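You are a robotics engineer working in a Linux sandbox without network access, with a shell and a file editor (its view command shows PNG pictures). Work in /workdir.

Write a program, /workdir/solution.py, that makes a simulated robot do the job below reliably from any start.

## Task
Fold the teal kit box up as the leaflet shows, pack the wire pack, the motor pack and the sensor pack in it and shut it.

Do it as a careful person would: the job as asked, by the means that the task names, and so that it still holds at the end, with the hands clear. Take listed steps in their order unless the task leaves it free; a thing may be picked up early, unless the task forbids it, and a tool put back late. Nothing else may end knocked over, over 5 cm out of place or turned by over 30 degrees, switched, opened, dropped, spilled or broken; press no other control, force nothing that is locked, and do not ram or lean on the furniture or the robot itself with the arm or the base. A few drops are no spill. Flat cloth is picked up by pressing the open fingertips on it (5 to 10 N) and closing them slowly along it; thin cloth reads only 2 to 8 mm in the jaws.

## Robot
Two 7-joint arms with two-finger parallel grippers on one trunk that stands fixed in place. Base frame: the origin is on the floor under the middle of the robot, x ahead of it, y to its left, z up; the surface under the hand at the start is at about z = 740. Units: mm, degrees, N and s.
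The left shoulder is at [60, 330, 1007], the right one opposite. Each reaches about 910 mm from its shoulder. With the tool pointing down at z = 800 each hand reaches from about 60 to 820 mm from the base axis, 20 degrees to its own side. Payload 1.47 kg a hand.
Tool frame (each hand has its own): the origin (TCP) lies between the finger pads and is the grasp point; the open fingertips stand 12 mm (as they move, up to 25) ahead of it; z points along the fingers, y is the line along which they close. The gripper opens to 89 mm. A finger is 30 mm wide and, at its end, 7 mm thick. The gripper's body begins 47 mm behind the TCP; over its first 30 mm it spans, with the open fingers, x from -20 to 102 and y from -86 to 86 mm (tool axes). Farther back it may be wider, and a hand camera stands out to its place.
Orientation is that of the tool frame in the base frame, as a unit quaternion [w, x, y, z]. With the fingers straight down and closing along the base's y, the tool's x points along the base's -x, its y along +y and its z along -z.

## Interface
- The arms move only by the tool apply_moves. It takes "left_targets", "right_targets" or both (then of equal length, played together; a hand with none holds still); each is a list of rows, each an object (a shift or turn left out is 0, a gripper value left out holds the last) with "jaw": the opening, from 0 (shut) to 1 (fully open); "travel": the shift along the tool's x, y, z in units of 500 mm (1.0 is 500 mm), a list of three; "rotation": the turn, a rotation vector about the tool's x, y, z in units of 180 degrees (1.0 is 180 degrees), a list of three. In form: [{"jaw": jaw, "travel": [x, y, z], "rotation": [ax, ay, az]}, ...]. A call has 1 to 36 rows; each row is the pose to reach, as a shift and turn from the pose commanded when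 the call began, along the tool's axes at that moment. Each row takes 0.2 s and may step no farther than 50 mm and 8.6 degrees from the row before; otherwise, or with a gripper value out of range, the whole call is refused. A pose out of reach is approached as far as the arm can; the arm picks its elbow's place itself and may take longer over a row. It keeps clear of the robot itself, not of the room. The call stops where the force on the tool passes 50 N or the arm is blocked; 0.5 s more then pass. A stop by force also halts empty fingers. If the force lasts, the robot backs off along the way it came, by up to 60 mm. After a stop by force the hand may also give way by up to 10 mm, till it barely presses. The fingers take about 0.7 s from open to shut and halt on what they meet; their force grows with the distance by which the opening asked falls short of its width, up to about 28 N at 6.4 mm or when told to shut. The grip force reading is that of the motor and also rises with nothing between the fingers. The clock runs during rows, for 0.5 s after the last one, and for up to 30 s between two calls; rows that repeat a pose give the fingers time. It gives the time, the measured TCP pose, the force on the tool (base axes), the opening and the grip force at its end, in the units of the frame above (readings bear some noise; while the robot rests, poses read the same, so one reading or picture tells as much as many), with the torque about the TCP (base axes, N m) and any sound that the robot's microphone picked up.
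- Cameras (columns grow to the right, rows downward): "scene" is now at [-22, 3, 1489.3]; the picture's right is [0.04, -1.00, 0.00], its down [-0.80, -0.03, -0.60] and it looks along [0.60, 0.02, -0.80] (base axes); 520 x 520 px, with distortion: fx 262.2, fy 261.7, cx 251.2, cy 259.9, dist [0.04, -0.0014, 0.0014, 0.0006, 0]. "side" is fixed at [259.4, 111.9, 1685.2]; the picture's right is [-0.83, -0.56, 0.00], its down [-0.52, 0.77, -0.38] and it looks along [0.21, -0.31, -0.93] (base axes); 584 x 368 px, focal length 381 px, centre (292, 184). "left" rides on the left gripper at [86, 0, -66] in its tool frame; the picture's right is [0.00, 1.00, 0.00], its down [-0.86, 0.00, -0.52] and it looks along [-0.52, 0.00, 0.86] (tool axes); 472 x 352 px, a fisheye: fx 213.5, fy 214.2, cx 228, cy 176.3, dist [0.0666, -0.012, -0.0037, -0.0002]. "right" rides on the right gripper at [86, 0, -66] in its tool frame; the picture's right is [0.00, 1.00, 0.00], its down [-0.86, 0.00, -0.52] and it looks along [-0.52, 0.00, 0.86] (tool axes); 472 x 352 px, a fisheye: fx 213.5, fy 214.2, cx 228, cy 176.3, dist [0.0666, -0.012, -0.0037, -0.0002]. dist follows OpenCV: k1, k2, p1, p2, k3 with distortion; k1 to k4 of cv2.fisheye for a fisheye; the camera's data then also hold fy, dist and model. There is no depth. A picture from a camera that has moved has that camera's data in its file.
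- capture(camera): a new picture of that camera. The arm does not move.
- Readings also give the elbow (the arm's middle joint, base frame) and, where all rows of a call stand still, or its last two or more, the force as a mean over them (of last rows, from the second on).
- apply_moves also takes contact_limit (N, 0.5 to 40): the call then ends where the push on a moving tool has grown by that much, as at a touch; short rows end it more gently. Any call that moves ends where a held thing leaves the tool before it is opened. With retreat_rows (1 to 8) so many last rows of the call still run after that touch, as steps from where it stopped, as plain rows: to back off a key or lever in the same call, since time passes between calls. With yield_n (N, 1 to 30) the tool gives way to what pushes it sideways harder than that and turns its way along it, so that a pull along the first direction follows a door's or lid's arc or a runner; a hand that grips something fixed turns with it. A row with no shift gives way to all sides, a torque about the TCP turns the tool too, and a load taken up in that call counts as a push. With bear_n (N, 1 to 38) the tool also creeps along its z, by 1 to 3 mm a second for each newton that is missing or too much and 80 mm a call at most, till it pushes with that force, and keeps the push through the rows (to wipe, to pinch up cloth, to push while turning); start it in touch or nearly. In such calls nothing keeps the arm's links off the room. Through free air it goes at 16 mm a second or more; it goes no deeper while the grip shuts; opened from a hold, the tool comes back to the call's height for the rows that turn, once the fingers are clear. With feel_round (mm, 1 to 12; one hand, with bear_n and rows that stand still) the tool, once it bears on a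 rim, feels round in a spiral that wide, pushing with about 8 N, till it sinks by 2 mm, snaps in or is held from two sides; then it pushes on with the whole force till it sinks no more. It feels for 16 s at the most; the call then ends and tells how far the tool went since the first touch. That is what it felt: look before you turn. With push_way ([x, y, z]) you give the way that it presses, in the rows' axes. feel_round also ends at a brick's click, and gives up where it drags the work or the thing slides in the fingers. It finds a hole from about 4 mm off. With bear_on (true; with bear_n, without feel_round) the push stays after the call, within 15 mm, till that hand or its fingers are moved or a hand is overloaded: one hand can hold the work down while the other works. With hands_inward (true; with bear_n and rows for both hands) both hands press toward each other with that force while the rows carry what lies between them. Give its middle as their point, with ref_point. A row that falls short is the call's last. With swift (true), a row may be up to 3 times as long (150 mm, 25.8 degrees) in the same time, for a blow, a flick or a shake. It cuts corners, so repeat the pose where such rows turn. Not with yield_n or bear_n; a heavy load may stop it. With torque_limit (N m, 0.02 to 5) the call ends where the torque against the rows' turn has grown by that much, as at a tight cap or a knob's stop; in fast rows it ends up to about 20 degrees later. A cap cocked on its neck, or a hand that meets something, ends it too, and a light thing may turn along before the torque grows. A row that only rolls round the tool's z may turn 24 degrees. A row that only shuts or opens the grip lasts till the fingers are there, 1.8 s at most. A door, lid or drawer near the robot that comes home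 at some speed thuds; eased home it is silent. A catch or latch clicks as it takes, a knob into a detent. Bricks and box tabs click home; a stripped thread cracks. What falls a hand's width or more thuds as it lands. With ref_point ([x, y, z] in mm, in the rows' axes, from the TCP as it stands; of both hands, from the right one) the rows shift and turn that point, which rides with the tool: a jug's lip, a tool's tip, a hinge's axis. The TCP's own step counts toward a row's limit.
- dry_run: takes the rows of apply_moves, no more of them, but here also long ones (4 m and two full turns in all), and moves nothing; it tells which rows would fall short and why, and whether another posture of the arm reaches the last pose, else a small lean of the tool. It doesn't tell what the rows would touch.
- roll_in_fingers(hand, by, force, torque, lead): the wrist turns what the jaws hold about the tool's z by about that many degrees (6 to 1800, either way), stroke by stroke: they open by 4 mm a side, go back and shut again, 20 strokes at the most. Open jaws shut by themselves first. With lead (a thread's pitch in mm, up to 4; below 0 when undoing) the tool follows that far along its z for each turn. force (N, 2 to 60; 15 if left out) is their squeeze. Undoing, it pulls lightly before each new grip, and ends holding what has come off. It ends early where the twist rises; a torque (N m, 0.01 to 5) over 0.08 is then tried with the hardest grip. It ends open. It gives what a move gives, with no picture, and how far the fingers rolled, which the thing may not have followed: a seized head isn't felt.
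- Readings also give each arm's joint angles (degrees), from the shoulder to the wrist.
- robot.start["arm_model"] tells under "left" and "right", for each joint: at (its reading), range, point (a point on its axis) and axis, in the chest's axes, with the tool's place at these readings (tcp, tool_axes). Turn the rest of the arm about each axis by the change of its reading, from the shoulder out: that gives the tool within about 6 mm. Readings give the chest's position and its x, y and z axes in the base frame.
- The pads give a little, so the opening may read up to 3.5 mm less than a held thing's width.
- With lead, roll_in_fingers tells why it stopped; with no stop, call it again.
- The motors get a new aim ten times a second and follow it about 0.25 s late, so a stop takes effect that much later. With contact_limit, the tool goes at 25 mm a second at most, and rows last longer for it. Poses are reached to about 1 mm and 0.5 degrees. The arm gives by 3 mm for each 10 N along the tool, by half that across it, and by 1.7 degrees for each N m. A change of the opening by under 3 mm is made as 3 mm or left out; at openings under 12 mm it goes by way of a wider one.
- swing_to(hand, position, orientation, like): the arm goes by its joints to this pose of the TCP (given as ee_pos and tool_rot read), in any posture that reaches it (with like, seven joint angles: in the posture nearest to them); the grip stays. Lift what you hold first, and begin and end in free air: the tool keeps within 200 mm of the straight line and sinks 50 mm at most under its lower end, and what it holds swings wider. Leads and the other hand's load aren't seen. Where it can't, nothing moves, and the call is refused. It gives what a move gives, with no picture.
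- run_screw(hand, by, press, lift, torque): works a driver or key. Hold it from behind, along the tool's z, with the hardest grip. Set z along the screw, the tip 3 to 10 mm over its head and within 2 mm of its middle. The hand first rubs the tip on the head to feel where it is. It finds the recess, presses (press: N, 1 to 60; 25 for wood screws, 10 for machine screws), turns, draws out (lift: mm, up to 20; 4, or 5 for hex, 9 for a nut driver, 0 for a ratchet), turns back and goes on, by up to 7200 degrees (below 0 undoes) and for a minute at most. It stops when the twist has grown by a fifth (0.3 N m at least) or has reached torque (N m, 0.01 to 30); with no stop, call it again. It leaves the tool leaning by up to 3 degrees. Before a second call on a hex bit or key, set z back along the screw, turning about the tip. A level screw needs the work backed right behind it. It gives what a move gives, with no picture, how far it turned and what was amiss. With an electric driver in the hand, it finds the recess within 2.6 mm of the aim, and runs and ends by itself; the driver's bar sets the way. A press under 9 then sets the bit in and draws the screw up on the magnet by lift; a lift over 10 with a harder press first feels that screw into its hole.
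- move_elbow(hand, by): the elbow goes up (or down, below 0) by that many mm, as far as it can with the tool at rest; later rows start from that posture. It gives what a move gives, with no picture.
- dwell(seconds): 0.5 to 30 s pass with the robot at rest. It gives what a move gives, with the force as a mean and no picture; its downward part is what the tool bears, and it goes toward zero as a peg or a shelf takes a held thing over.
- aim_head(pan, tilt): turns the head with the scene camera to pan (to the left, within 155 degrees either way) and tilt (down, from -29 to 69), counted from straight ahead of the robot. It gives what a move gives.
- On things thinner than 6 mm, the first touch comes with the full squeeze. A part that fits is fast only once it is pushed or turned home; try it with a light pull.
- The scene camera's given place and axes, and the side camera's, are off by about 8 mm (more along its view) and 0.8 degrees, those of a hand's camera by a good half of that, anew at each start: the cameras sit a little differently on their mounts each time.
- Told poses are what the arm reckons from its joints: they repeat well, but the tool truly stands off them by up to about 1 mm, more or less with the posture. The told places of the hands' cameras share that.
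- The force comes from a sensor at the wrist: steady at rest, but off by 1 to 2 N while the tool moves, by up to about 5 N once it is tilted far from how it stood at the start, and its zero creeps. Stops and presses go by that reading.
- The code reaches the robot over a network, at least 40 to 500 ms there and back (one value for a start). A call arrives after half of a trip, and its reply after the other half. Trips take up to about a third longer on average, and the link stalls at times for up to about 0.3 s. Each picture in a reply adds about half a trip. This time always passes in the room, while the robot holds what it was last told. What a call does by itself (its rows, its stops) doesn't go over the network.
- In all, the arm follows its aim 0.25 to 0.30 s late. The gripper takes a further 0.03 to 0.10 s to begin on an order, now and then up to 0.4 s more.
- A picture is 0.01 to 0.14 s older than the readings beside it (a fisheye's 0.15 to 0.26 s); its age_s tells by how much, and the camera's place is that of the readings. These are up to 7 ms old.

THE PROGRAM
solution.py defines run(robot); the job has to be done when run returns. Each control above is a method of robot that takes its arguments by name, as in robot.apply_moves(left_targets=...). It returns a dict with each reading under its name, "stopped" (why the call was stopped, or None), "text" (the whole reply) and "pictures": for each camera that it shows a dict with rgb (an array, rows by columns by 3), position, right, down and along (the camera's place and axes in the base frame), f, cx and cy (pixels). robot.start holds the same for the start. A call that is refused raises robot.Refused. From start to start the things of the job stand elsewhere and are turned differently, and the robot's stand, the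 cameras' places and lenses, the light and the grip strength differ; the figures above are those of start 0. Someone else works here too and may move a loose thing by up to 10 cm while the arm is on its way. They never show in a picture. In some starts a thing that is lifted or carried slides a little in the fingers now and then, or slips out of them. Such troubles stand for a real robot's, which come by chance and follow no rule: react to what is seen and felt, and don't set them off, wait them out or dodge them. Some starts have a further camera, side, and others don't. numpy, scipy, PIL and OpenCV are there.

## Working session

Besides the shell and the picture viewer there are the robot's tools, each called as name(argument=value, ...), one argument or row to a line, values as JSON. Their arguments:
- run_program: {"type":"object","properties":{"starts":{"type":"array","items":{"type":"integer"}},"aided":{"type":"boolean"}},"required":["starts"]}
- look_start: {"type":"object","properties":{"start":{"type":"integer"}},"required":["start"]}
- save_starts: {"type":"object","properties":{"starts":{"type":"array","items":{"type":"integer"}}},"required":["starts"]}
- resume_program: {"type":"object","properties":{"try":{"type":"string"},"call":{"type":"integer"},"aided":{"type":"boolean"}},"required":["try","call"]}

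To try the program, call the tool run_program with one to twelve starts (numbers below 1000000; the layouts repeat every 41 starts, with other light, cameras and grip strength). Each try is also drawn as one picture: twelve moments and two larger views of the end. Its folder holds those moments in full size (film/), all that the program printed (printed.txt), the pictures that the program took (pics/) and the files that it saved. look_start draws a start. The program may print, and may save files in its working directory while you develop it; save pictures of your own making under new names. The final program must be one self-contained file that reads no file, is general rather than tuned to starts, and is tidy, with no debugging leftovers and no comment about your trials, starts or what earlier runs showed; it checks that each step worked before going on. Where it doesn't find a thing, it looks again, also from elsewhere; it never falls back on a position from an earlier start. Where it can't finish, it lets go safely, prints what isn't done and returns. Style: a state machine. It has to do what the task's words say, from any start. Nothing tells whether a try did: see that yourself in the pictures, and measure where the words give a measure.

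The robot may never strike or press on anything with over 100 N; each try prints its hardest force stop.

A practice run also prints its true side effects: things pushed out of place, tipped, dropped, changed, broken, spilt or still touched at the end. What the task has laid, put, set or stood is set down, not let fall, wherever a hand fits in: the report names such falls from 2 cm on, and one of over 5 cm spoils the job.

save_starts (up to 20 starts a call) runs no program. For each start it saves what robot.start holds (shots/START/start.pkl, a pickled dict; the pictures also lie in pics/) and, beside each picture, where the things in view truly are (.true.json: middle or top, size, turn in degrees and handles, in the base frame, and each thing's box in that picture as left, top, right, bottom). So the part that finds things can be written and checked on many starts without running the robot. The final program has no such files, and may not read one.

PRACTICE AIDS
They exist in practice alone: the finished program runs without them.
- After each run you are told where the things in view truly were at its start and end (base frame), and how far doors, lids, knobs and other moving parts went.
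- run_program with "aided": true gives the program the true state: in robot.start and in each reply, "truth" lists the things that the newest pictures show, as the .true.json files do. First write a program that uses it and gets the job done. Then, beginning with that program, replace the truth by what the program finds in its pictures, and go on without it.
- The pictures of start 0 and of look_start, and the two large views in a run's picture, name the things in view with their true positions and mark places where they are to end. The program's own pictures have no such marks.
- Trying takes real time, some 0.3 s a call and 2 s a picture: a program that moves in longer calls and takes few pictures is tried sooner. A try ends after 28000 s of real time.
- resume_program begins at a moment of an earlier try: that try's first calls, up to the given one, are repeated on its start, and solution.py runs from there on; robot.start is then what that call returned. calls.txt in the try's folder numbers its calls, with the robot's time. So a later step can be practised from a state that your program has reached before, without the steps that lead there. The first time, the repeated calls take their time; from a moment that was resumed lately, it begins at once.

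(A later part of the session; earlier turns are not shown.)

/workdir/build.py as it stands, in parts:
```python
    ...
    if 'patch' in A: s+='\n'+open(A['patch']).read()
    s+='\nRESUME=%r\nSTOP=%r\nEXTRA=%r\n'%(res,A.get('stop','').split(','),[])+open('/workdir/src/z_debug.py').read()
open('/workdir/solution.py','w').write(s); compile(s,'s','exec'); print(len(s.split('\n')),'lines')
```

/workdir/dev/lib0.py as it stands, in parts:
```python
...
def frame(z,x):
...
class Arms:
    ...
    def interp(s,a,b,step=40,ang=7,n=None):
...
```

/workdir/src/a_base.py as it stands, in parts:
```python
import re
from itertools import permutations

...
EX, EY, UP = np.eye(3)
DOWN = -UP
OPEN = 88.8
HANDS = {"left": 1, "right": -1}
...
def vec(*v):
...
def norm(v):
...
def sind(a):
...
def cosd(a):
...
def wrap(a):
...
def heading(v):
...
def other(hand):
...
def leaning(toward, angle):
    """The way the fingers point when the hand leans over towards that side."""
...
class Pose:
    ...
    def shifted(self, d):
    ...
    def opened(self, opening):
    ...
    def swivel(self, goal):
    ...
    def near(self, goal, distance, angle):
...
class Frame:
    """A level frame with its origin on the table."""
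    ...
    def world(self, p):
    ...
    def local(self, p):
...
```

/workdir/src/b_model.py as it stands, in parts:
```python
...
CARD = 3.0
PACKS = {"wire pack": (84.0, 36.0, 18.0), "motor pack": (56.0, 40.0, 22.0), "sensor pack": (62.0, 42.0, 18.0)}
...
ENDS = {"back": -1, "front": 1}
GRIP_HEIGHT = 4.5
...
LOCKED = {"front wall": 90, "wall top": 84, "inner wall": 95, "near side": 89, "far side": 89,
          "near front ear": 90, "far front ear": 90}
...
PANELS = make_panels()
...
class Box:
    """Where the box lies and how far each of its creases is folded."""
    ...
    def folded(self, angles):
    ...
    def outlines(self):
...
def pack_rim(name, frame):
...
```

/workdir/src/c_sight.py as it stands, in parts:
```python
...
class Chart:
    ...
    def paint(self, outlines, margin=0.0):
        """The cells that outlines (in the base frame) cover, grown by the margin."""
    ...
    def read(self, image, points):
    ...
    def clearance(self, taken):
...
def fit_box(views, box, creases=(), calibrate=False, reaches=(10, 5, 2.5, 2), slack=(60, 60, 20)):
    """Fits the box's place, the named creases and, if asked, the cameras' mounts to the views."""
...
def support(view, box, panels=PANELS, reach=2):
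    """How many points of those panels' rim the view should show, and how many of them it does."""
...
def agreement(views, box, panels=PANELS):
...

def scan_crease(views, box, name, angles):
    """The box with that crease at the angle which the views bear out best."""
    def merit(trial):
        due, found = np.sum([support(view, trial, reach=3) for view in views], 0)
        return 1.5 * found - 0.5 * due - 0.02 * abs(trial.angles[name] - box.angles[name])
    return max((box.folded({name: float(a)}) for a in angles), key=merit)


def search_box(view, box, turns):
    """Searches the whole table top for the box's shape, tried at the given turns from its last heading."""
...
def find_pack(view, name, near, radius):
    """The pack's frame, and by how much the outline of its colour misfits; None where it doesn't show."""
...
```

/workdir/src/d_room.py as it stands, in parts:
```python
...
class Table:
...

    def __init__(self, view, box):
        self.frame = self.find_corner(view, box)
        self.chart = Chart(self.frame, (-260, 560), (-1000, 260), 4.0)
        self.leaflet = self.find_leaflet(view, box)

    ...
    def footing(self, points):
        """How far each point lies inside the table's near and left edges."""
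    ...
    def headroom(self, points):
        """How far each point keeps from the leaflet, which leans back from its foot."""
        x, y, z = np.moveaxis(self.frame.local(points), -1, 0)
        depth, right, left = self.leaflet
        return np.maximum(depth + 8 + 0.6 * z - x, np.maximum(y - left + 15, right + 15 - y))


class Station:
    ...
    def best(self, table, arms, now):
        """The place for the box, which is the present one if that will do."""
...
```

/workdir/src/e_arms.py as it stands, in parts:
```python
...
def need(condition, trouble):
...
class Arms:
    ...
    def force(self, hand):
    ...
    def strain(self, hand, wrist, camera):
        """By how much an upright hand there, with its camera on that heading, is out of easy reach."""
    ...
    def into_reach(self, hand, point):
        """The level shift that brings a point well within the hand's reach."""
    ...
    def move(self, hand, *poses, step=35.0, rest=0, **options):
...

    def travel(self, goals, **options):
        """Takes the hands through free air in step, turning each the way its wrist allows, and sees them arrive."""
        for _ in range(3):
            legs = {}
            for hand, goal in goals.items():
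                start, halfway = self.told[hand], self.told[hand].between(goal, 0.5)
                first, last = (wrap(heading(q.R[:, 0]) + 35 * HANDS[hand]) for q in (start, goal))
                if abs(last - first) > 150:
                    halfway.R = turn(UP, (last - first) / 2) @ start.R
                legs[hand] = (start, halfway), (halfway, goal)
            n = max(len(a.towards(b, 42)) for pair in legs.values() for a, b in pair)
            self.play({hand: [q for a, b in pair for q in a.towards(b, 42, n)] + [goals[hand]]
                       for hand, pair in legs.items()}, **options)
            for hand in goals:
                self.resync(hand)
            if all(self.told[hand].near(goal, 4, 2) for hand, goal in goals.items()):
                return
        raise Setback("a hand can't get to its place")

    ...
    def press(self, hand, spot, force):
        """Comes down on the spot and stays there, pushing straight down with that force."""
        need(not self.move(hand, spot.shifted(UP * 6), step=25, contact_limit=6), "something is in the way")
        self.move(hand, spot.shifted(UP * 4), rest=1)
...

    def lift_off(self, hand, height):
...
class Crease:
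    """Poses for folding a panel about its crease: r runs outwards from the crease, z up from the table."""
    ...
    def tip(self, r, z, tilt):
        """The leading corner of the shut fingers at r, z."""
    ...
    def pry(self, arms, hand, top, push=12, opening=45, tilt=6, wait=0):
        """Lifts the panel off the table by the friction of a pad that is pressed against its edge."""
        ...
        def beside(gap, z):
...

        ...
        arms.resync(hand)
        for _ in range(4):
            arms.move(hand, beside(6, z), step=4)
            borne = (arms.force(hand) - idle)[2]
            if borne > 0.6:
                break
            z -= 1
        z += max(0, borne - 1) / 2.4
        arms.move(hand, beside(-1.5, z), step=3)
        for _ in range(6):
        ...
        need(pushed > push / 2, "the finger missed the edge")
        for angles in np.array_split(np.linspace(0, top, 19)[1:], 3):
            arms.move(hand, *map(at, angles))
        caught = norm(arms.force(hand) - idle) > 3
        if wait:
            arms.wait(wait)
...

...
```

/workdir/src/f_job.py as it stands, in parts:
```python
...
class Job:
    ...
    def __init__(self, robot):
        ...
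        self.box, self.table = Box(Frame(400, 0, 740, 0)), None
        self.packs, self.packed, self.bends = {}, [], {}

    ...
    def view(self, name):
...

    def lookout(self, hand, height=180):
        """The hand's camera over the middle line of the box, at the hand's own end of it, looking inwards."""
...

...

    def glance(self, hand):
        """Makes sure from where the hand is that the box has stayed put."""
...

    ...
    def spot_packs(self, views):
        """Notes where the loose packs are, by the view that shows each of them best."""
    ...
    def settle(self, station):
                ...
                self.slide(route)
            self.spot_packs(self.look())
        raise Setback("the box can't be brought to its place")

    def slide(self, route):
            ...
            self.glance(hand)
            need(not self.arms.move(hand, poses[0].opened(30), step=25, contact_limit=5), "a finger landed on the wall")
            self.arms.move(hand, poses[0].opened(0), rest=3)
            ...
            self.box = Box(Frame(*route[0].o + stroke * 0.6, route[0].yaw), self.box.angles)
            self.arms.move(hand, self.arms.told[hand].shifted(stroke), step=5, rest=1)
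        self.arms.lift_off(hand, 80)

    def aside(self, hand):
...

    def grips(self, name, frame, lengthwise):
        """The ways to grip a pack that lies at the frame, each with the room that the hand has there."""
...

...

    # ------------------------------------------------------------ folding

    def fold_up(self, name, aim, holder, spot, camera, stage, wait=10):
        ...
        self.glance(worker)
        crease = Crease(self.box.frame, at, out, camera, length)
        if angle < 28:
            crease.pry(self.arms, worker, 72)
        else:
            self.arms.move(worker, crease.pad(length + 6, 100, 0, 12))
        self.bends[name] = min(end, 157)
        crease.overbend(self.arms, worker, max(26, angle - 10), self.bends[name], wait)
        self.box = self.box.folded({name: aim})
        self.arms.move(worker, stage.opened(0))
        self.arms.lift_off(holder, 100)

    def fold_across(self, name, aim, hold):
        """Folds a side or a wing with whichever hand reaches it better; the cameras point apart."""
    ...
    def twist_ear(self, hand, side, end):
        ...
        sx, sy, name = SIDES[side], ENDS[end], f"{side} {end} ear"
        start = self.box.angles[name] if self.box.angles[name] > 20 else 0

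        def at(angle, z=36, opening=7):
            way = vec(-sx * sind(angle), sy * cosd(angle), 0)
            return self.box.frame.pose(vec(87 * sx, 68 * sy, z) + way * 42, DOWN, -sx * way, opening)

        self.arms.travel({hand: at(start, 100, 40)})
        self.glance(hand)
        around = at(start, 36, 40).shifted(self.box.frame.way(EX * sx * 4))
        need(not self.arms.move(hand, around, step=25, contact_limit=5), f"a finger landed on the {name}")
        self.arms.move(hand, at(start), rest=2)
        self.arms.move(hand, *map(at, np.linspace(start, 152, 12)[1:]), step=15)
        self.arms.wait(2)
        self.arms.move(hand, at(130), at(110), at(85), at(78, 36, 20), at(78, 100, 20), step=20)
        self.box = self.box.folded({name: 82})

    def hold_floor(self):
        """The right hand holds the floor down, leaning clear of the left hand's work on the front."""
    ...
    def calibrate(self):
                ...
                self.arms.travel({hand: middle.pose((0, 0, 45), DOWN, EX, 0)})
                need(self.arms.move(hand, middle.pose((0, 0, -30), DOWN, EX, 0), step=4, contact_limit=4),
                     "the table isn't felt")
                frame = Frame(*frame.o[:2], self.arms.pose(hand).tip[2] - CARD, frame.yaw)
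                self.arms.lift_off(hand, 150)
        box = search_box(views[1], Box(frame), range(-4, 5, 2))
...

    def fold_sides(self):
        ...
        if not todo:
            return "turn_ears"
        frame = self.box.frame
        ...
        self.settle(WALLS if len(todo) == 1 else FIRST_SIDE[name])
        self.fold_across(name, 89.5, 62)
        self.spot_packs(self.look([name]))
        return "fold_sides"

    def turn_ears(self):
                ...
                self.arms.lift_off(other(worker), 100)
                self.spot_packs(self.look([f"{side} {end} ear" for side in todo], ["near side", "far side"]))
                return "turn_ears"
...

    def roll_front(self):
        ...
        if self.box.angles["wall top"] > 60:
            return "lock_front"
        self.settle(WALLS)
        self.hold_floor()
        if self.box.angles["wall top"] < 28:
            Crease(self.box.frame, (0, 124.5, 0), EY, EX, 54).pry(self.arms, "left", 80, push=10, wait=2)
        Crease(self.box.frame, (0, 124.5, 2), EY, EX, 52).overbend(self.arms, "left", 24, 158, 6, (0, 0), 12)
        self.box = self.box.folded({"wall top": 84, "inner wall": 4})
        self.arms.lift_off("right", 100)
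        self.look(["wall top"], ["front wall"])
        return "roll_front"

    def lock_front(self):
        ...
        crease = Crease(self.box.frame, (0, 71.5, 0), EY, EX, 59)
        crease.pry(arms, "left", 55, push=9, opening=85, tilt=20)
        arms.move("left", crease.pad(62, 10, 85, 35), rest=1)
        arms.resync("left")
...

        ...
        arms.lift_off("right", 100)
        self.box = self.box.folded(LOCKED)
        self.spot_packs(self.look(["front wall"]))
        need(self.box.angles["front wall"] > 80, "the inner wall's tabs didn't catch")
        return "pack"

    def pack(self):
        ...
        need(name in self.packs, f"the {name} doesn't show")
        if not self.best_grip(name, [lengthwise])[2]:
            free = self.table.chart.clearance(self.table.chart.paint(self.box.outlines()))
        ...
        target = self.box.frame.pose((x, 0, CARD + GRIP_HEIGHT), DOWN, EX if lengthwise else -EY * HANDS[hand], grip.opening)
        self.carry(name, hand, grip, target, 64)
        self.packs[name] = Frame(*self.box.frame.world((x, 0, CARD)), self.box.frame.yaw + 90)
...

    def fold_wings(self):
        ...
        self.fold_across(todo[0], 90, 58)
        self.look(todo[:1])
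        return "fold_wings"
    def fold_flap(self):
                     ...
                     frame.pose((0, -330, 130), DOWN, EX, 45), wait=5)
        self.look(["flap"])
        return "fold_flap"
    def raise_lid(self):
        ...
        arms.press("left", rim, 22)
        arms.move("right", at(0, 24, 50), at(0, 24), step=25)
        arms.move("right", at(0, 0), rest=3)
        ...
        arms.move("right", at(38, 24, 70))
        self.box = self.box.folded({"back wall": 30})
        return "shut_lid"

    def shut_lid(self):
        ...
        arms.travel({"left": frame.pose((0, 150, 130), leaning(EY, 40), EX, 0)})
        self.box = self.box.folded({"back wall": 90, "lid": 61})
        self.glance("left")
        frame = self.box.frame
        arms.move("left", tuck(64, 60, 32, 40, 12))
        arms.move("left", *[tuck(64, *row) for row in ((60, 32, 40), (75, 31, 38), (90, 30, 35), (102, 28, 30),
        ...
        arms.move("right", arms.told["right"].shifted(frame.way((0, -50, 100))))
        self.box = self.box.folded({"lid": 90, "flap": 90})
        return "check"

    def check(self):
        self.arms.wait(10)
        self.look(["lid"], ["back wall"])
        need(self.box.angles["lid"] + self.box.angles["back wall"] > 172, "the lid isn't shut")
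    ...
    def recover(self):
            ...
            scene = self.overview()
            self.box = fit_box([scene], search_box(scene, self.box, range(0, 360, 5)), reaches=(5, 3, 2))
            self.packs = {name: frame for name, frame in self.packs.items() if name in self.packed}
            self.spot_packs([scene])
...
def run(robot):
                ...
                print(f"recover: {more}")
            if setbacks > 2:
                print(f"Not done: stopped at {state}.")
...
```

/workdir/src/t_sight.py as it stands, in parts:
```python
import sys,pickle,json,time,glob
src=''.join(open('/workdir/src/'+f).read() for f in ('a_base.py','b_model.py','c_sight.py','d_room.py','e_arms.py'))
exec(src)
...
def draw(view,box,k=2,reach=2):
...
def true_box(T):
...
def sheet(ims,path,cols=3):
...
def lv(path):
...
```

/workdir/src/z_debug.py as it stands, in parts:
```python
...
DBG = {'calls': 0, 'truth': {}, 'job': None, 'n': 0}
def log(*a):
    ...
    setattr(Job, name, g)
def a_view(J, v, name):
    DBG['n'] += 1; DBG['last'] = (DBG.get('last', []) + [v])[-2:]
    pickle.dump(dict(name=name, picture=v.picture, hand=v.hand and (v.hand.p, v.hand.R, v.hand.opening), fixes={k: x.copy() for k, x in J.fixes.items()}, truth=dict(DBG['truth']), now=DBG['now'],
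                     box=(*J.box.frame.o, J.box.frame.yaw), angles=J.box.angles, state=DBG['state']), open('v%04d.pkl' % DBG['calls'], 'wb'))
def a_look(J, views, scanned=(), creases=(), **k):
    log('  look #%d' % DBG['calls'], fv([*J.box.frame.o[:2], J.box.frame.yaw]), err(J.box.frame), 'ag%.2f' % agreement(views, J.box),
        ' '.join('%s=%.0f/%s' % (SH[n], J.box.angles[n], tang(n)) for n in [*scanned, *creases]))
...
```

View /tmp/a.png

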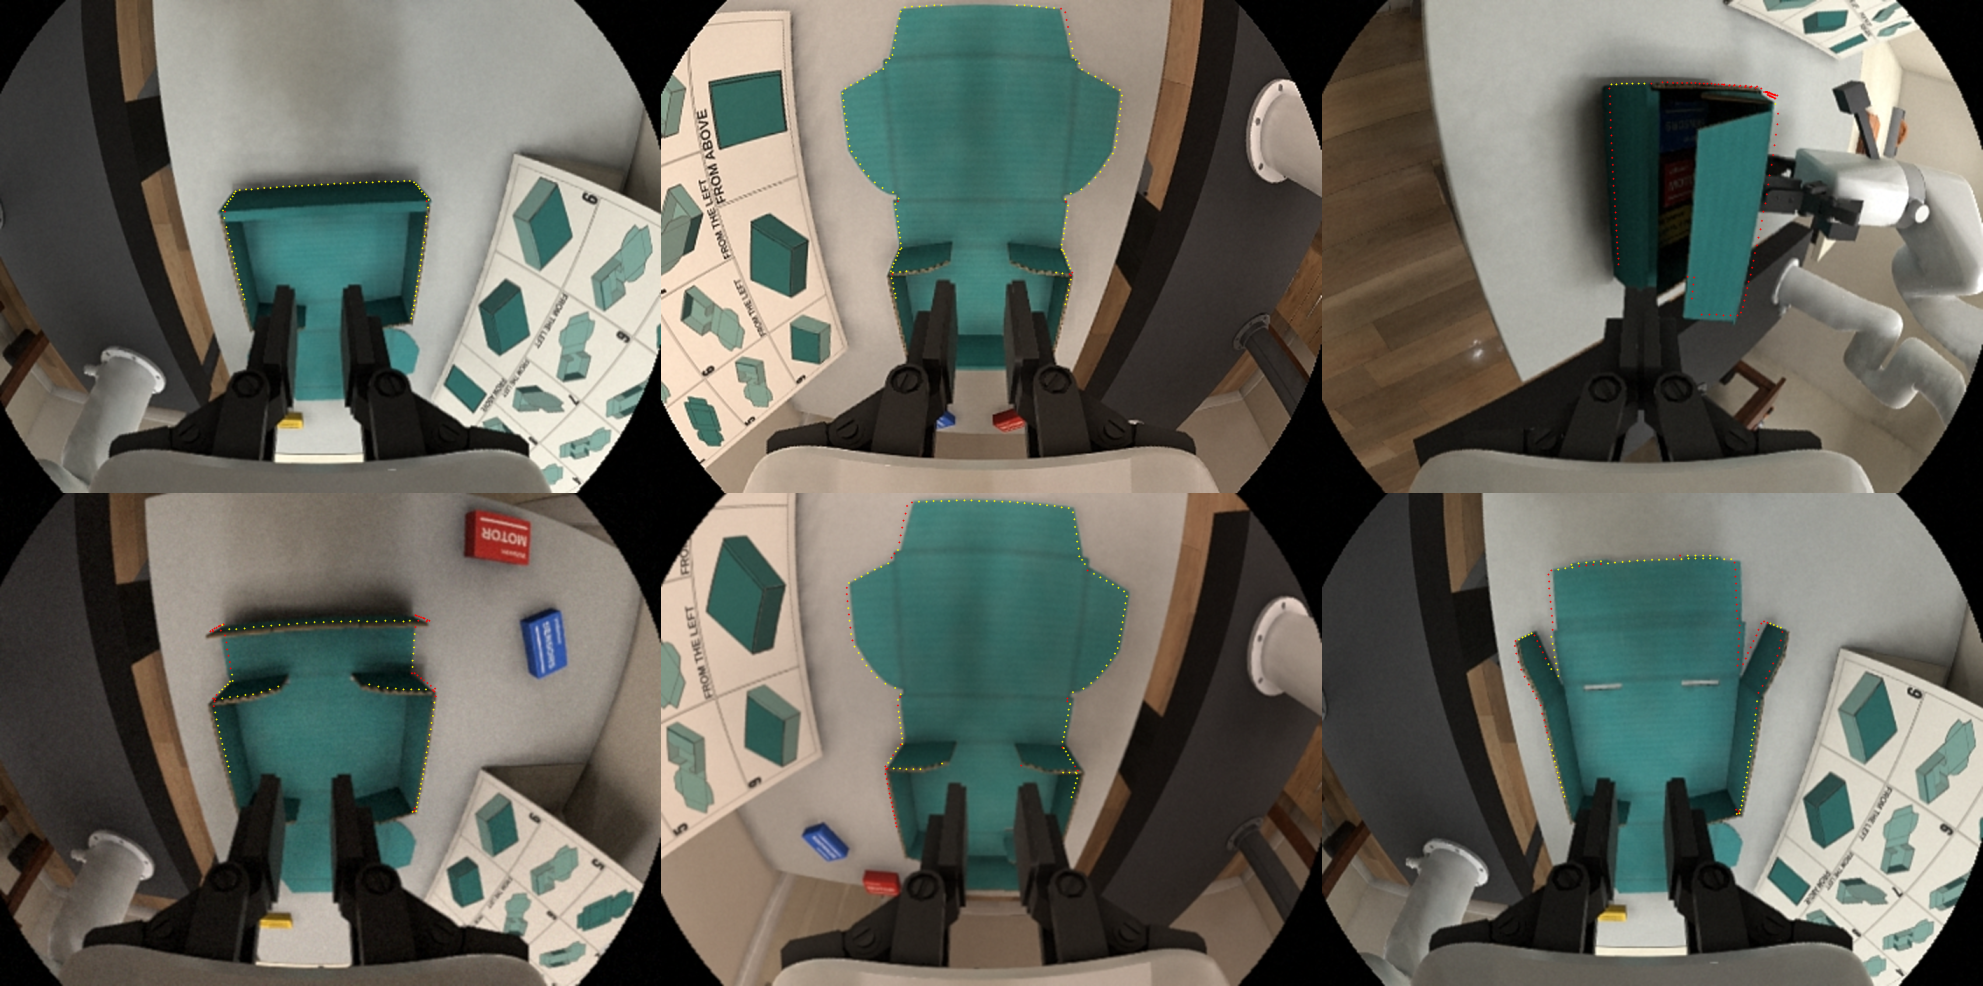

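```bash
cd /workdir && grep -n "^54 \|^ *54[:.]" runs/038_start22/calls.txt | cut -c1-300; sed -n 54p runs/038_start22/calls.txt | cut -c1-300; f() { sed 's/ NS=.*//; s/lock_front//' | cut -c1-90; }; grep "#\(19[2-9]\|20[0-9]\|21[0-9]\) " runs/038_start22/trace.txt | f; grep "#\(25[0-9]\) " runs/038_start21/trace.txt | f
```

```text
54:54 116.7 s apply_moves
54 116.7 s apply_moves
#192  L(0 79 33) F(0 7 -1) o87 | b(-0 -1 0) FW=16 WT=86 IW=8
#193  L(0 72 46) F(1 7 1) o87 | b(-0 -1 0) FW=33 WT=86 IW=8
#194  L(0 60 58) F(-1 7 4) o87 | b(-0 -1 0) FW=52 WT=86 IW=8
#195  L(0 75 42) F(-2 7 3) o87 | b(-0 -1 0) FW=27 WT=86 IW=8
#196  L(0 106 46) F(-0 -0 -0) o85 | b(-0 -1 0) FW=22 WT=83 IW=8
#197  L(0 100 34) F(-0 -0 0) o85 | b(-0 -1 0) FW=22 WT=83 IW=8
#198  L(-0 37 70) F(-1 4 1) o86 | b(-0 -1 0) FW=89 WT=71 IW=8
#199  L(0 52 50) F(0 2 1) o43 | b(-0 -1 0) FW=90 WT=79 IW=8
#200  L(0 53 41) F(-1 2 2) o40 | b(-0 -1 0) FW=90 WT=95 IW=10
#201  L(2 55 35) F(-0 1 2) o36 | b(-0 -1 0) FW=90 WT=98 IW=18
#202  L(1 55 33) F(1 -1 4) o36 R(-1 -41 3) F(-4 -2 38) o0 | b(0 -1 0) FW=90 WT=99 IW=22
#203  L(1 59 27) F(1 -1 1) o28 | b(0 -1 0) FW=90 WT=98 IW=41
#204  L(1 59 26) F(0 -2 5) o28 R(-1 -42 3) F(-4 -3 38) o0 | b(0 -1 0) FW=90 WT=99 IW=43
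#205  L(1 63 26) F(-1 1 10) o31 | b(0 -1 0) FW=90 WT=99 IW=50
#206  L(1 64 24) F(-0 -3 6) o28 | b(0 -1 0) FW=90 WT=99 IW=58
#207  L(1 64 24) F(-1 -4 5) o26 | b(0 -1 0) FW=90 WT=97 IW=60
#208  L(1 64 25) F(-1 -4 5) o24 | b(0 -1 0) FW=90 WT=97 IW=61
#209  L(1 64 25) F(-0 -6 4) o23 | b(0 -1 0) FW=90 WT=97 IW=61
#210  L(1 65 25) F(1 -6 4) o21 | b(0 -1 0) FW=89 WT=96 IW=64
#211  L(1 65 26) F(1 -7 4) o20 | b(0 -1 0) FW=89 WT=96 IW=64
#212  L(1 67 22) F(0 -1 5) o29 | b(0 -1 0) FW=89 WT=97 IW=63
#213  L(1 66 23) F(-0 -2 5) o24 | b(0 -0 0) FW=90 WT=86 IW=76
#214  L(1 66 23) F(0 -2 5) o20 | b(0 -0 0) FW=90 WT=78 IW=88
#215  L(1 67 23) F(1 -2 4) o18 | b(0 -0 0) FW=90 WT=74 IW=94
#216  L(1 69 24) F(-3 1 6) o12 | b(0 -0 0) FW=90 WT=69 IW=109
#217  L(1 69 23) F(-0 -1 4) o10 | b(0 -0 0) FW=90 WT=71 IW=109
#218  L(1 70 23) F(-1 -1 4) o13 | b(0 -0 0) FW=90 WT=79 IW=101
#219  L(0 69 21) F(0 -0 -0) o50 | b(0 -0 0) FW=90 WT=80 IW=99
#250  L(2 80 17) F(0 9 0) o87 | b(-3 0 -1) FW=8 WT=82 IW=5
#251  L(2 77 31) F(1 6 -2) o86 | b(-3 0 -1) FW=24 WT=82 IW=5
#252  L(1 69 45) F(1 3 -2) o86 | b(-3 0 -1) FW=42 WT=82 IW=5
#253  L(1 58 55) F(-0 3 -2) o86 | b(-3 0 -1) FW=58 WT=82 IW=5
#254  L(2 71 39) F(0 2 0) o86 | b(-3 0 -1) FW=36 WT=82 IW=5
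#255  L(1 104 48) F(-0 1 0) o85 | b(-3 0 -1) FW=26 WT=82 IW=5
#256  L(1 98 37) F(0 1 0) o85 | b(-3 0 -1) FW=26 WT=82 IW=5
#257  L(1 37 69) F(-1 5 -1) o86 | b(-2 -0 -1) FW=91 WT=70 IW=4
#258  L(1 52 52) F(-1 5 2) o42 | b(-2 -1 -1) FW=91 WT=75 IW=9
#259  L(2 52 47) F(-2 4 8) o42 | b(-2 -1 -1) FW=91 WT=84 IW=10
```

```bash
cd /workdir && grep "#\(11[2-9]\|12[0-6]\|13[7-9]\|14[0-9]\|15[01]\) " runs/038_start22/trace.txt | sed 's/turn_ears//; s/| b([^)]*)//' | cut -c1-110
```

```text
#112  R(-90 -109 36) F(0 0 -0) o40  NS=88 NBE=-18 NFE=-18 FS=90 FFE=-23
#113  R(-85 -110 37) F(-0 -0 -0) o7  NS=89 NFE=-18 FS=90 FFE=-23
#114  R(-66 -30 36) F(1 -0 -0) o7  NS=84 NBE=146 NFE=-18 FS=90 FBE=-23 FFE=-23
#116  R(-45 -75 101) F(0 0 -0) o20  NS=83 NBE=82 NFE=-18 FS=90 FBE=-23 FFE=-23
#117  R(88 -109 100) F(0 -0 0) o40  NBE=82 NFE=-18 FS=90 FBE=-23 FFE=-23
#119  R(89 -107 37) F(0 -0 0) o40  NBE=82 NFE=-18 FS=85 FBE=-18 FFE=-23
#120  R(85 -108 37) F(1 0 -0) o7  NBE=82 NFE=-18 FS=90 FFE=-23
#121  R(64 -29 36) F(-0 -0 -0) o7  NS=83 NBE=82 NFE=-18 FS=85 FBE=146 FFE=-23
#123  R(44 -75 101) F(0 -0 -0) o20  NBE=82 NFE=-18 FS=84 FBE=82 FFE=-23
#124  L(43 130 40) F(-0 -1 -0) o74  NBE=82 NFE=-18 FS=84 FBE=82 FFE=-23
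#125  L(44 130 101) F(0 0 -0) o74 R(44 -75 100) F(0 0 -0) o20  NBE=82 NFE=-18 FS=84 FBE=82 FFE=-23
#126  L(-10 79 180) F(0 -0 -0) o20 R(-1 -149 180) F(1 0 -0) o20  NS=83 NBE=82 NFE=-18 FS=84 FBE=82 FFE=-23
#137  L(-92 110 36) F(0 -0 -0) o40  NS=83 NBE=82 NFE=-18
#138  L(-88 109 36) F(-0 0 -0) o8  NS=87 NBE=82 NFE=-2
#139  L(-68 31 36) F(1 0 0) o8  NS=85 NBE=82 NFE=148 FBE=82
#141  L(-46 77 101) F(0 -0 -0) o20  NS=84 NBE=82 NFE=83 FBE=82
#142  L(87 111 100) F(0 0 -0) o40  NBE=82 FS=84 FBE=82 FFE=-23
#144  L(91 110 37) F(0 -0 -0) o40  NBE=82 FS=80 FFE=-16
#145  L(86 111 37) F(0 -0 0) o8  FS=88 FBE=82 FFE=-1
#146  L(67 31 36) F(0 1 -0) o8  NBE=82 FS=82 FBE=82 FFE=146
#148  L(46 77 100) F(-0 -0 -0) o20  NBE=82 FS=81 FBE=82 FFE=82
#149  R(-2 -189 52) F(1 0 0) o75  NBE=82 FS=81 FBE=82 FFE=82
#150  L(46 77 101) F(-0 -0 -0) o20 R(-1 -190 100) F(0 0 0) o75  NFE=83 FS=81 FFE=82
#151  L(-5 80 180) F(0 -0 -0) o20 R(0 -149 180) F(0 0 0) o20  NS=84 NBE=82 NFE=83 FS=81 FBE=82 FFE=82
```

```bash
cd /workdir && cat > src/t6.py <<'E'
exec(open('/workdir/src/t_sight.py').read())
SH = {n: ''.join(w[0] for w in n.split()).upper() for n in PANELS}; SH.update({'flap': 'FLAP', 'lid': 'LID', 'far wing': 'FWG', 'near wing': 'NWG'}); LG={v:k for k,v in SH.items()}
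def cases(pat):
    for r in sorted(glob.glob('/workdir/runs/'+pat)):
        prev=None
        for l in open(r+'/log.txt'):
            m=re.match(r'  look #(\d+)',l)
            if not m: continue
            n=int(m[1]); names=[LG[x] for x in re.findall(r'([A-Z]+)=',l)]
            if names:
                yield r,n,n,names
                if prev: yield r,prev,n,names
            prev=n
def judge(views,box,names):
    box=fit_box(views,box)
    for name in names: box=scan_crease(views,box,name)
    return fit_box(views,box,names,reaches=(4,3,2))
for r,n,m,names in cases(sys.argv[1]):
    L=[lv('%s/v%04d.pkl'%(r,k)) for k in (n-1,n)]; views=[x[0] for x in L]; B=true_box(L[1][2]['truth'])
    exp=lv('%s/v%04d.pkl'%(r,m))[1]
    if names[0].endswith('side') and len(names)==1: names=names+[names[0][:-4]+e+' ear' for e in ENDS]
    box=L[1][1].folded({k:exp.angles[k] for k in names})
    if n!=m and names[0]=='front wall': box=box.folded(LOCKED)
    b=judge(views,box,names)
    bad=[k for k in names if abs(b.angles[k]-B.angles[k])>(4 if 'ear' not in k else 9)]
    if bad or '-v' in sys.argv: print(r[-7:],n,'neg' if n!=m else '', 'ag%.2f'%agreement(views,b),' '.join('%s=%.0f/%.0f'%(SH[k],b.angles[k],B.angles[k]) for k in (names if '-v' in sys.argv else bad)))
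E
python3 - <<'E'
def sub(f,a,b,n=1):
    s=open(f).read(); assert s.count(a)>=1,(f,a); open(f,'w').write(s.replace(a,b) if n==0 else s.replace(a,b,n))
sub('/workdir/src/c_sight.py','''def scan_crease(views, box, name, angles):
    """The box with that crease at the angle which the views bear out best."""
    def merit(trial):
        due, found = np.sum([support(view, trial, reach=3) for view in views], 0)
        return 1.5 * found - 0.5 * due - 0.02 * abs(trial.angles[name] - box.angles[name])
    return max((box.folded({name: float(a)}) for a in angles), key=merit)
''','''def scan_crease(views, box, name):
    """The box with that crease at the angle which the views bear out best; in doubt, at the one expected."""
    def merit(trial):
        due, found = np.sum([support(view, trial, reach=3) for view in views], 0)
        return 1.5 * found - 0.5 * due - min(0.3 * abs(trial.angles[name] - box.angles[name]), 7)

    angles = range(-40 if name.endswith("ear") else 0, 97, 4)
    return max([box, *(box.folded({name: float(a)}) for a in angles)], key=merit)
''')
E
time python3 src/t6.py '038_*'
```

```text
start21 206  ag0.84 WT=74/82 FW=8/1
start21 180 neg ag0.92 WT=-11/0 FW=5/0
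start22 153 neg ag0.91 WT=-5/0
real	0m31.578s
user	0m31.534s
sys	0m0.116s
```

```bash
cd /workdir && cat > /tmp/a.py <<'E'
exec(open('/workdir/src/t_sight.py').read())
v,b,d=lv('runs/038_start22/v0389.pkl'); B=true_box(d['truth'])
print({k:(round(b.angles[k]),round(B.angles[k])) for k in PANELS})
b=b.folded({'front wall':90})
ims=[]
for dy in (0,-5,8):
  for kw in (dict(creases=['lid','flap'],reaches=(14,8,4,2),slack=(3,8,1.5)),dict(creases=['lid'],reaches=(14,8,4,2),slack=(3,8,1.5))):
    b0=Box(Frame(*b.frame.world((0,dy,0)),b.frame.yaw),b.angles)
    r=fit_box([v],b0,**kw)
    print(dy,b.frame.local(r.frame.o),r.frame.yaw-b.frame.yaw,r.angles['lid'],r.angles['flap'],agreement([v],r))
ims.append(draw(v,r,2))
sheet(ims,'/tmp/a.png',1)
E
python3 /tmp/a.py; grep -n "def tuck" -B22 -A28 dev/e12.py | head -90
```

```text
{'floor': (0, 0), 'front wall': (106, 90), 'wall top': (84, 80), 'inner wall': (95, 99), 'back wall': (90, 90), 'lid': (61, 58), 'flap': (63, 63), 'near side': (89, 89), 'near wing': (89, 89), 'near tab': (0, 0), 'near back ear': (103, 90), 'near front ear': (90, 90), 'far side': (89, 89), 'far wing': (91, 90), 'far tab': (0, 0), 'far back ear': (79, 90), 'far front ear': (90, 90)}
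0 [-2.69  6.22  0.  ] -1.6012610041835842 58.91033329956677 65.58980458743231 0.5813953488372093
0 [-2.61  5.96  0.  ] -1.610723497889893 59.04242826009639 62.936296589119955 0.5511811023622047
-5 [-2.76  5.97  0.  ] -1.6577630247946047 58.95979242314243 64.93264716518027 0.576
-5 [-2.59  5.94  0.  ] -1.5889292171487739 59.04515495240468 62.936296589119955 0.5546875
8 [-2.78  6.23  0.  ] -1.6287804613964738 58.91078344787902 65.82907847935626 0.5813953488372093
8 [-2.56  6.03  0.  ] -1.597421479128883 59.01997284955742 62.936296589119955 0.5511811023622047
```

View /tmp/a.png

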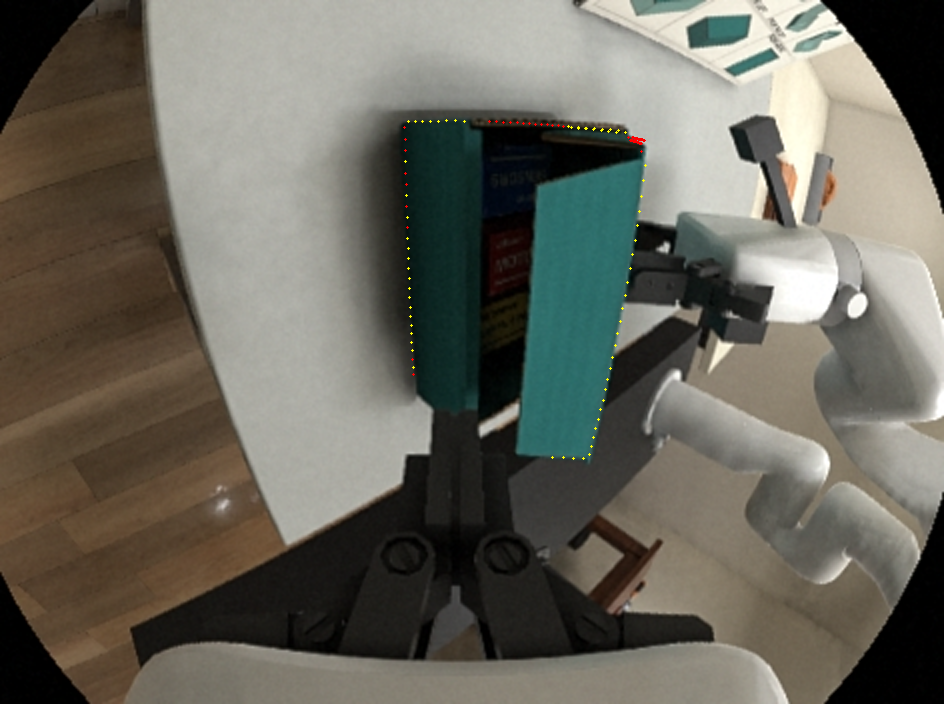

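```bash
cd /workdir && cp -r src dev/src_038 && python3 - <<'E'
def sub(f,a,b,n=1):
    f='/workdir/src/'+f; s=open(f).read(); assert s.count(a)>=1,(f,a); open(f,'w').write(s.replace(a,b) if n==0 else s.replace(a,b,n))
# room
sub('d_room.py','''        """How far each point keeps from the leaflet, which leans back from its foot."""
        x, y, z = np.moveaxis(self.frame.local(points), -1, 0)
        depth, right, left = self.leaflet
        return np.maximum(depth + 8 + 0.6 * z - x, np.maximum(y - left + 15, right + 15 - y))
''','''        """How far each point keeps from the wall behind the table and from the leaflet, which leans back."""
        x, y, z = np.moveaxis(self.frame.local(points), -1, 0)
        depth, right, left = self.leaflet
        return np.minimum(self.DEPTH - x, np.max([depth + 8 + 0.6 * z - x, y - left + 15, right + 15 - y], 0))
''')
sub('d_room.py','''    def __init__(self, view, box):
        self.frame = self.find_corner''','''    DEPTH = 545

    def __init__(self, view, box):
        self.frame = self.find_corner''')
# arms
sub('e_arms.py','''    def travel(self, goals''','''    def bumps(self, hand, *poses, step=25.0, **options):
        """Moves with care and tells whether something stopped the hand; one touch alone may be a mere jolt."""
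        return all(self.move(hand, *way, step=step, contact_limit=4, **options) for way in (poses, poses[-1:]))

    def travel(self, goals''')
sub('e_arms.py','need(not self.move(hand, spot.shifted(UP * 6), step=25, contact_limit=6), "something is in the way")','need(not self.bumps(hand, spot.shifted(UP * 7)), "something is in the way")')
sub('e_arms.py','''        for _ in range(4):
            arms.move(hand, beside(6, z), step=4)
            borne = (arms.force(hand) - idle)[2]
            if borne > 0.6:
                break
            z -= 1
        z += max(0, borne - 1) / 2.4
''','''        for sink in range(4):
            arms.move(hand, beside(6, z - sink), step=4)
            borne = (arms.force(hand) - idle)[2]
            if borne > 0.6:
                z += max(0, borne - 1) / 2.4 - sink
                break
''')
sub('e_arms.py','''        for angles in np.array_split(np.linspace(0, top, 19)[1:], 3):
            arms.move(hand, *map(at, angles))
        caught = norm(arms.force(hand) - idle) > 3
''','''        for angles in np.array_split(np.linspace(0, top, 19)[1:], 6):
            further += np.clip(0.4 * (push - 1 - pushed), -1, 1.5)
            arms.move(hand, *map(at, angles))
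            pushed = (arms.force(hand) - idle) @ (out * cosd(angles[-1]) + UP * sind(angles[-1]))
        caught = pushed > 3
''')
s=open('/workdir/src/f_job.py').read()
a=s.index('    def lookout('); b=s.index('    def glance(')
s=s[:a]+'''    def lookout(self, hand):
        """The hand's camera over the middle line of the box, at the hand's own end of it, looking inwards."""
        side, yaw = HANDS[hand], wrap(2 * self.box.frame.yaw) / 2
        eye = Frame(*self.box.frame.world((0, -40, 0)), yaw).world((0, 225 * side, 0))
        height = 240 if side < 0 and self.box.angles["back wall"] > 15 else 180
        pose = Frame(*eye, np.clip(yaw + 90 * side, -90, 90)).pose((-100, 0, height), leaning(EX, 10), EX, 20)
        return pose.shifted(self.arms.into_reach(hand, pose.p))

    def expect(self, angles):
        """Notes how creases should stand after the work that is begun; the next look measures them."""
        self.box = self.box.folded(angles)
        self.unsure = [name for name in PANELS if name in angles or name in self.unsure]

    def look(self):
        """Measures the box, the creases that were worked on and the loose packs with both hands' cameras."""
        self.arms.travel({hand: self.lookout(hand) for hand in HANDS})
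        views = [self.view(hand) for hand in HANDS]
        box = fit_box(views, self.box)
        for name in self.unsure:
            box = scan_crease(views, box, name)
        box = fit_box(views, box, self.unsure, reaches=(4, 3, 2))
        need(agreement(views, box) > 0.5, "the box isn't where it was")
        self.box, self.unsure = box, []
        self.spot_packs(views)
        return views

'''+s[b:]
open('/workdir/src/f_job.py','w').write(s)
sub('f_job.py','self.packs, self.packed, self.bends = {}, [], {}','self.packs, self.packed, self.bends, self.unsure, self.scene = {}, [], {}, [], None')
sub('f_job.py','self.spot_packs(self.look())','self.look()',0)
sub('f_job.py','need(not self.arms.move(hand, poses[0].opened(30), step=25, contact_limit=5), "a finger landed on the wall")','need(not self.arms.bumps(hand, poses[0].opened(30)), "a finger landed on the wall")')
sub('f_job.py','self.arms.move(hand, self.arms.told[hand].shifted(stroke), step=5, rest=1)','self.arms.move(hand, self.arms.told[hand].shifted(stroke), step=4.5, bear_n=14)')
s=open('/workdir/src/f_job.py').read()
a=s.index('    def grips('); b=s.index('    # ------------------------------------------------------------ folding')
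s=s[:a]+'''    def room_around(self, name):
        """How far each place on the table is from the other packs and from the box's standing walls."""
        chart = self.table.chart
        others = [pack_rim(n, frame) for n, frame in self.packs.items() if n != name]
        walls = [o for o in self.box.outlines() if o[:, 2].max() > chart.frame.o[2] + 8]
        return np.minimum(chart.clearance(chart.paint(others)), chart.clearance(chart.paint(walls)) - 5)

    def grips(self, name, choices):
        """The ways to grip the pack, by its ends or across, each with the room that the hand has there."""
        free = self.room_around(name)
        for lengthwise, way in product(choices, (1, -1)):
            span = PACKS[name][0 if lengthwise else 1]
            q = self.packs[name].pose((0, 0, GRIP_HEIGHT), DOWN, (EY if lengthwise else EX) * way, span)
            fingers = q.tip + vec(*product((-15, 0, 15), (-span / 2 - 13, span / 2 + 13), [0])) @ q.R.T
            body = q.p + vec((112, -30, -55), (112, 30, -55), (0, -88, -70), (0, 88, -70)) @ q.R.T
            yield min(self.table.chart.read(free, fingers).min() - 1,
                      self.table.headroom(np.vstack([body, fingers])).min()), q

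    def best_grip(self, name, choices):
        """The hand that suits best, the room for its grip, and that grip."""
        def drawback(choice):
            hand, room, q = choice
            yaw = heading(q.R[:, 0])
            return (500 * (room <= 0) + 3 * max(0, 15 - room) + self.arms.strain(hand, q.p, yaw)
                    + 0.05 * abs(yaw + 20 * HANDS[hand]))

        return min(((hand, *grip) for grip in self.grips(name, choices) for hand in HANDS), key=drawback)

    def pick(self, name, choices):
        """Takes the pack, found anew from close above it; returns the hand and its grip on the pack."""
        hand, room, grip = self.best_grip(name, choices)
        for _ in range(3):
            hover = grip.opened(min(OPEN, grip.opening + 24)).shifted(UP * 90)
            self.arms.travel({hand: hover, other(hand): self.aside(other(hand))})
            seen = find_pack(self.view(hand), name, self.packs[name].o, 170)
            need(seen and seen[1] < 5, f"the {name} isn't where it was")
            self.packs[name], planned = seen[0], grip
            room, grip = min(self.grips(name, choices), key=lambda way: norm(planned.swivel(way[1])))
            if grip.near(planned, 20, 20):
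                break
        need(room > 0, f"there is no room to grip the {name}")
        around = grip.opened(min(OPEN, grip.opening + 10 + 2 * min(room, 7)))
        self.arms.move(hand, around.shifted(UP * 70))
        need(not self.arms.bumps(hand, around), f"a finger landed on the {name}")
        self.arms.move(hand, grip.opened(grip.opening - 6), rest=4)
        need(self.holding(hand, grip), f"the grip on the {name} failed")
        return hand, grip

    def holding(self, hand, grip):
        return -4.5 < self.arms.pose(hand).opening - grip.opening < 3

    def set_down(self, name, hand, target, level):
        """Takes the held pack at that level over to the target pose and sets it down there by touch."""
        tight, here = target.opened(target.opening - 6), self.arms.told[hand]
        self.arms.move(hand, here.shifted(UP * (level - here.p[2])), step=20, carrying=True)
        self.arms.travel({hand: tight.shifted(UP * (level - target.p[2]))}, carrying=True)
        need(self.holding(hand, target), f"the {name} slipped out")
        self.arms.bumps(hand, tight.shifted(DOWN * 4), step=8, carrying=True)
        landed = self.arms.pose(hand)
        need(self.holding(hand, target), f"the {name} slipped out")
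        need(landed.p[2] < target.p[2] + 14, f"the {name} met something on its way down")
        self.arms.move(hand, landed.opened(target.opening + 8), rest=2)
        self.arms.lift_off(hand, 90)

    def carry(self, name, hand, grip, target):
        """Sets the held pack down at the target; where that fails, back where it came from."""
        level = grip.p[2] + 64
        try:
            self.set_down(name, hand, target, level)
        except Setback:
            if self.holding(hand, grip):
                self.set_down(name, hand, grip, level)
            raise

    def put_aside(self, names, free):
        """Moves the one of these packs that is easiest to grip to the nearest place that is out of the way."""
        choices = {name: (False, True) if PACKS[name][0] < 70 else (False,) for name in names}
        name = max(names, key=lambda n: self.best_grip(n, choices[n])[1])
        hand, grip = self.pick(name, choices[name])
        points, (length, width, _) = self.table.chart.points, PACKS[name]
        reach = np.hypot(length, width) / 2
        margin = np.min([free - reach - 15, self.room_around(name) - reach - 28,
                         self.table.footing(points) - reach - 5, self.table.headroom(points) - reach - 55,
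                         self.table.headroom(points + self.table.frame.way((125, 0, 85)))], 0)
        effort = (20 * np.maximum(0, -margin) + 5 * self.arms.strain(hand, points, 0)
                  + 0.2 * np.linalg.norm(points - self.packs[name].o, axis=-1))
        place = Frame(*points[np.unravel_index(effort.argmin(), effort.shape)], self.table.frame.yaw)
        self.carry(name, hand, grip, place.pose((0, 0, GRIP_HEIGHT), DOWN, EX, grip.opening))
        self.packs[name] = Frame(*place.o, place.yaw + (90 if grip.opening > width else 0))

'''+s[b:]
open('/workdir/src/f_job.py','w').write(s)
sub('a_base.py','from itertools import permutations','from itertools import permutations, product')
sub('f_job.py','''        crease = Crease(self.box.frame, at, out, camera, length)
        if angle < 28:''','''        crease = Crease(self.box.frame, at, out, camera, length)
        self.expect({name: aim} | {child: 0 for child, panel in PANELS.items() if panel.parent == name})
        if angle < 28:''')
sub('f_job.py','''        self.box = self.box.folded({name: aim})
        self.arms.move(worker''','''        self.arms.move(worker''')
sub('f_job.py','''        start = self.box.angles[name] if self.box.angles[name] > 20 else 0

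        def at(angle, z=36, opening=7):
            way = vec(-sx * sind(angle), sy * cosd(angle), 0)
            return self.box.frame.pose(vec(87 * sx, 68 * sy, z) + way * 42, DOWN, -sx * way, opening)

        self.arms.travel({hand: at(start, 100, 40)})
        self.glance(hand)
        around = at(start, 36, 40).shifted(self.box.frame.way(EX * sx * 4))
        need(not self.arms.move(hand, around, step=25, contact_limit=5), f"a finger landed on the {name}")
        self.arms.move(hand, at(start), rest=2)
''','''        start = self.box.angles[name] if self.box.angles[name] > 20 else 0

        def at(angle, z=36, opening=7):
            way = vec(-sx * sind(angle), sy * cosd(angle), 0)
            hinge = vec(sx * np.interp(angle, [90, 140], [87, 83]), 68 * sy, z)
            return self.box.frame.pose(hinge + way * 42, DOWN, -sx * way, opening)

        self.arms.travel({hand: at(start - 12, 100, 60)})
        self.glance(hand)
        need(not self.arms.bumps(hand, at(start - 12, 36, 60)), f"a finger landed on the {name}")
        self.expect({name: 82, f"{side} side": 85})
        self.arms.move(hand, at(start, 36, 30), at(start), rest=2)
''')
sub('f_job.py','''        self.box = self.box.folded({name: 82})
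''','')
sub('f_job.py','''                frame = Frame(*frame.o[:2], self.arms.pose(hand).tip[2] - CARD, frame.yaw)
''','''                self.arms.lift_off(hand, 10)
                self.arms.press(hand, self.arms.told[hand].shifted(DOWN * 11), 15)
                frame = Frame(*frame.o[:2], self.arms.pose(hand).tip[2] - CARD, frame.yaw)
''')
sub('f_job.py','''need(self.arms.move(hand, middle.pose((0, 0, -30), DOWN, EX, 0), step=4, contact_limit=4),
                     "the table isn't felt")''','''need(self.arms.bumps(hand, middle.pose((0, 0, -30), DOWN, EX, 0), step=4), "the table isn't felt")''')
sub('f_job.py','''        self.fold_across(name, 89.5, 62)
        self.spot_packs(self.look([name]))''','''        self.fold_across(name, 86.5, 62)
        self.look()''')
sub('f_job.py','''self.spot_packs(self.look([f"{side} {end} ear" for side in todo], ["near side", "far side"]))''','self.look()')
sub('f_job.py','''        self.hold_floor()
        if self.box.angles["wall top"] < 28:
            Crease''','''        self.hold_floor()
        flat = self.box.angles["wall top"] < 28
        self.expect({"wall top": 83})
        if flat:
            Crease''')
sub('f_job.py','''        self.box = self.box.folded({"wall top": 84, "inner wall": 4})
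        self.arms.lift_off("right", 100)
        self.look(["wall top"], ["front wall"])''','''        self.box = self.box.folded({"inner wall": 5})
        self.arms.lift_off("right", 100)
        self.look()''')
sub('f_job.py','''        crease.pry(arms, "left", 55, push=9, opening=85, tilt=20)
''','''        raised = self.box.angles["front wall"] > 20
        self.expect({"front wall": 30})
        if not raised:
            crease.pry(arms, "left", 55, push=10, opening=85, tilt=20)
''')
sub('f_job.py','''        self.box = self.box.folded(LOCKED)
        self.spot_packs(self.look(["front wall"]))
''','''        self.box = self.box.folded(LOCKED)
        self.look()
''')
sub('f_job.py','if not self.best_grip(name, [lengthwise])[2]:','if self.best_grip(name, [lengthwise])[1] < 2:')
sub('f_job.py','self.carry(name, hand, grip, target, 64)','self.carry(name, hand, grip, target)')
sub('f_job.py','self.look(todo[:1])','self.look()')
sub('f_job.py','self.look(["flap"])','self.look()')
sub('f_job.py','''        arms.move("right", at(0, 24, 50), at(0, 24), step=25)''','''        self.expect({"back wall": 30, "lid": 0})
        arms.move("right", at(0, 24, 50), at(0, 24), step=25)''')
sub('f_job.py','''        self.box = self.box.folded({"back wall": 30})
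''','')
sub('f_job.py','''        self.box = self.box.folded({"back wall": 90, "lid": 61})
        self.glance("left")
        frame = self.box.frame
''','')
sub('f_job.py','''        self.box = self.box.folded({"lid": 90, "flap": 90})
''','''        self.box = self.box.folded({"back wall": 90, "lid": 90, "flap": 90})
''')
sub('f_job.py','self.look(["lid"], ["back wall"])','self.look()')
sub('f_job.py','''            self.box = fit_box([scene], search_box(scene, self.box, range(0, 360, 5)), reaches=(5, 3, 2))
''','''            if agreement([scene], self.box) < 0.45:
                self.box = fit_box([scene], search_box(scene, self.box, range(-45, 46, 5)), reaches=(5, 3, 2))
''')
sub('z_debug.py','''def a_look(J, views, scanned=(), creases=(), **k):
''','''def a_look(J, views, **k):
    scanned, creases = DBG.pop('unsure', []), []
''')
sub('z_debug.py',"def a_view(J, v, name):\n","def a_view(J, v, name):\n    DBG['unsure'] = list(J.unsure)\n")
E
sed -i 's/if setbacks > 2:/if setbacks > 3:/' src/f_job.py; grep -n "^#\|calls" runs/038_start22/states.txt | cut -c1-50 | tail -6; ./build.py resume=runs/038_start22:353
```

```text
22:{'calls': 353, 'state': 'fold_flap', 'job': {'f
23:{'calls': 353, 'state': 'raise_lid', 'job': {'f
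24:{'calls': 379, 'state': 'shut_lid', 'job': {'fi
25:{'calls': 389, 'state': 'recover', 'job': {'fix
26:{'calls': 396, 'state': 'shut_lid', 'job': {'fi
27:{'calls': 399, 'state': 'recover', 'job': {'fix
1562 lines
```

```bash
cd /workdir && ./build.py && python3 -m pyflakes solution.py 2>/dev/null | head
```

```text
1562 lines
```

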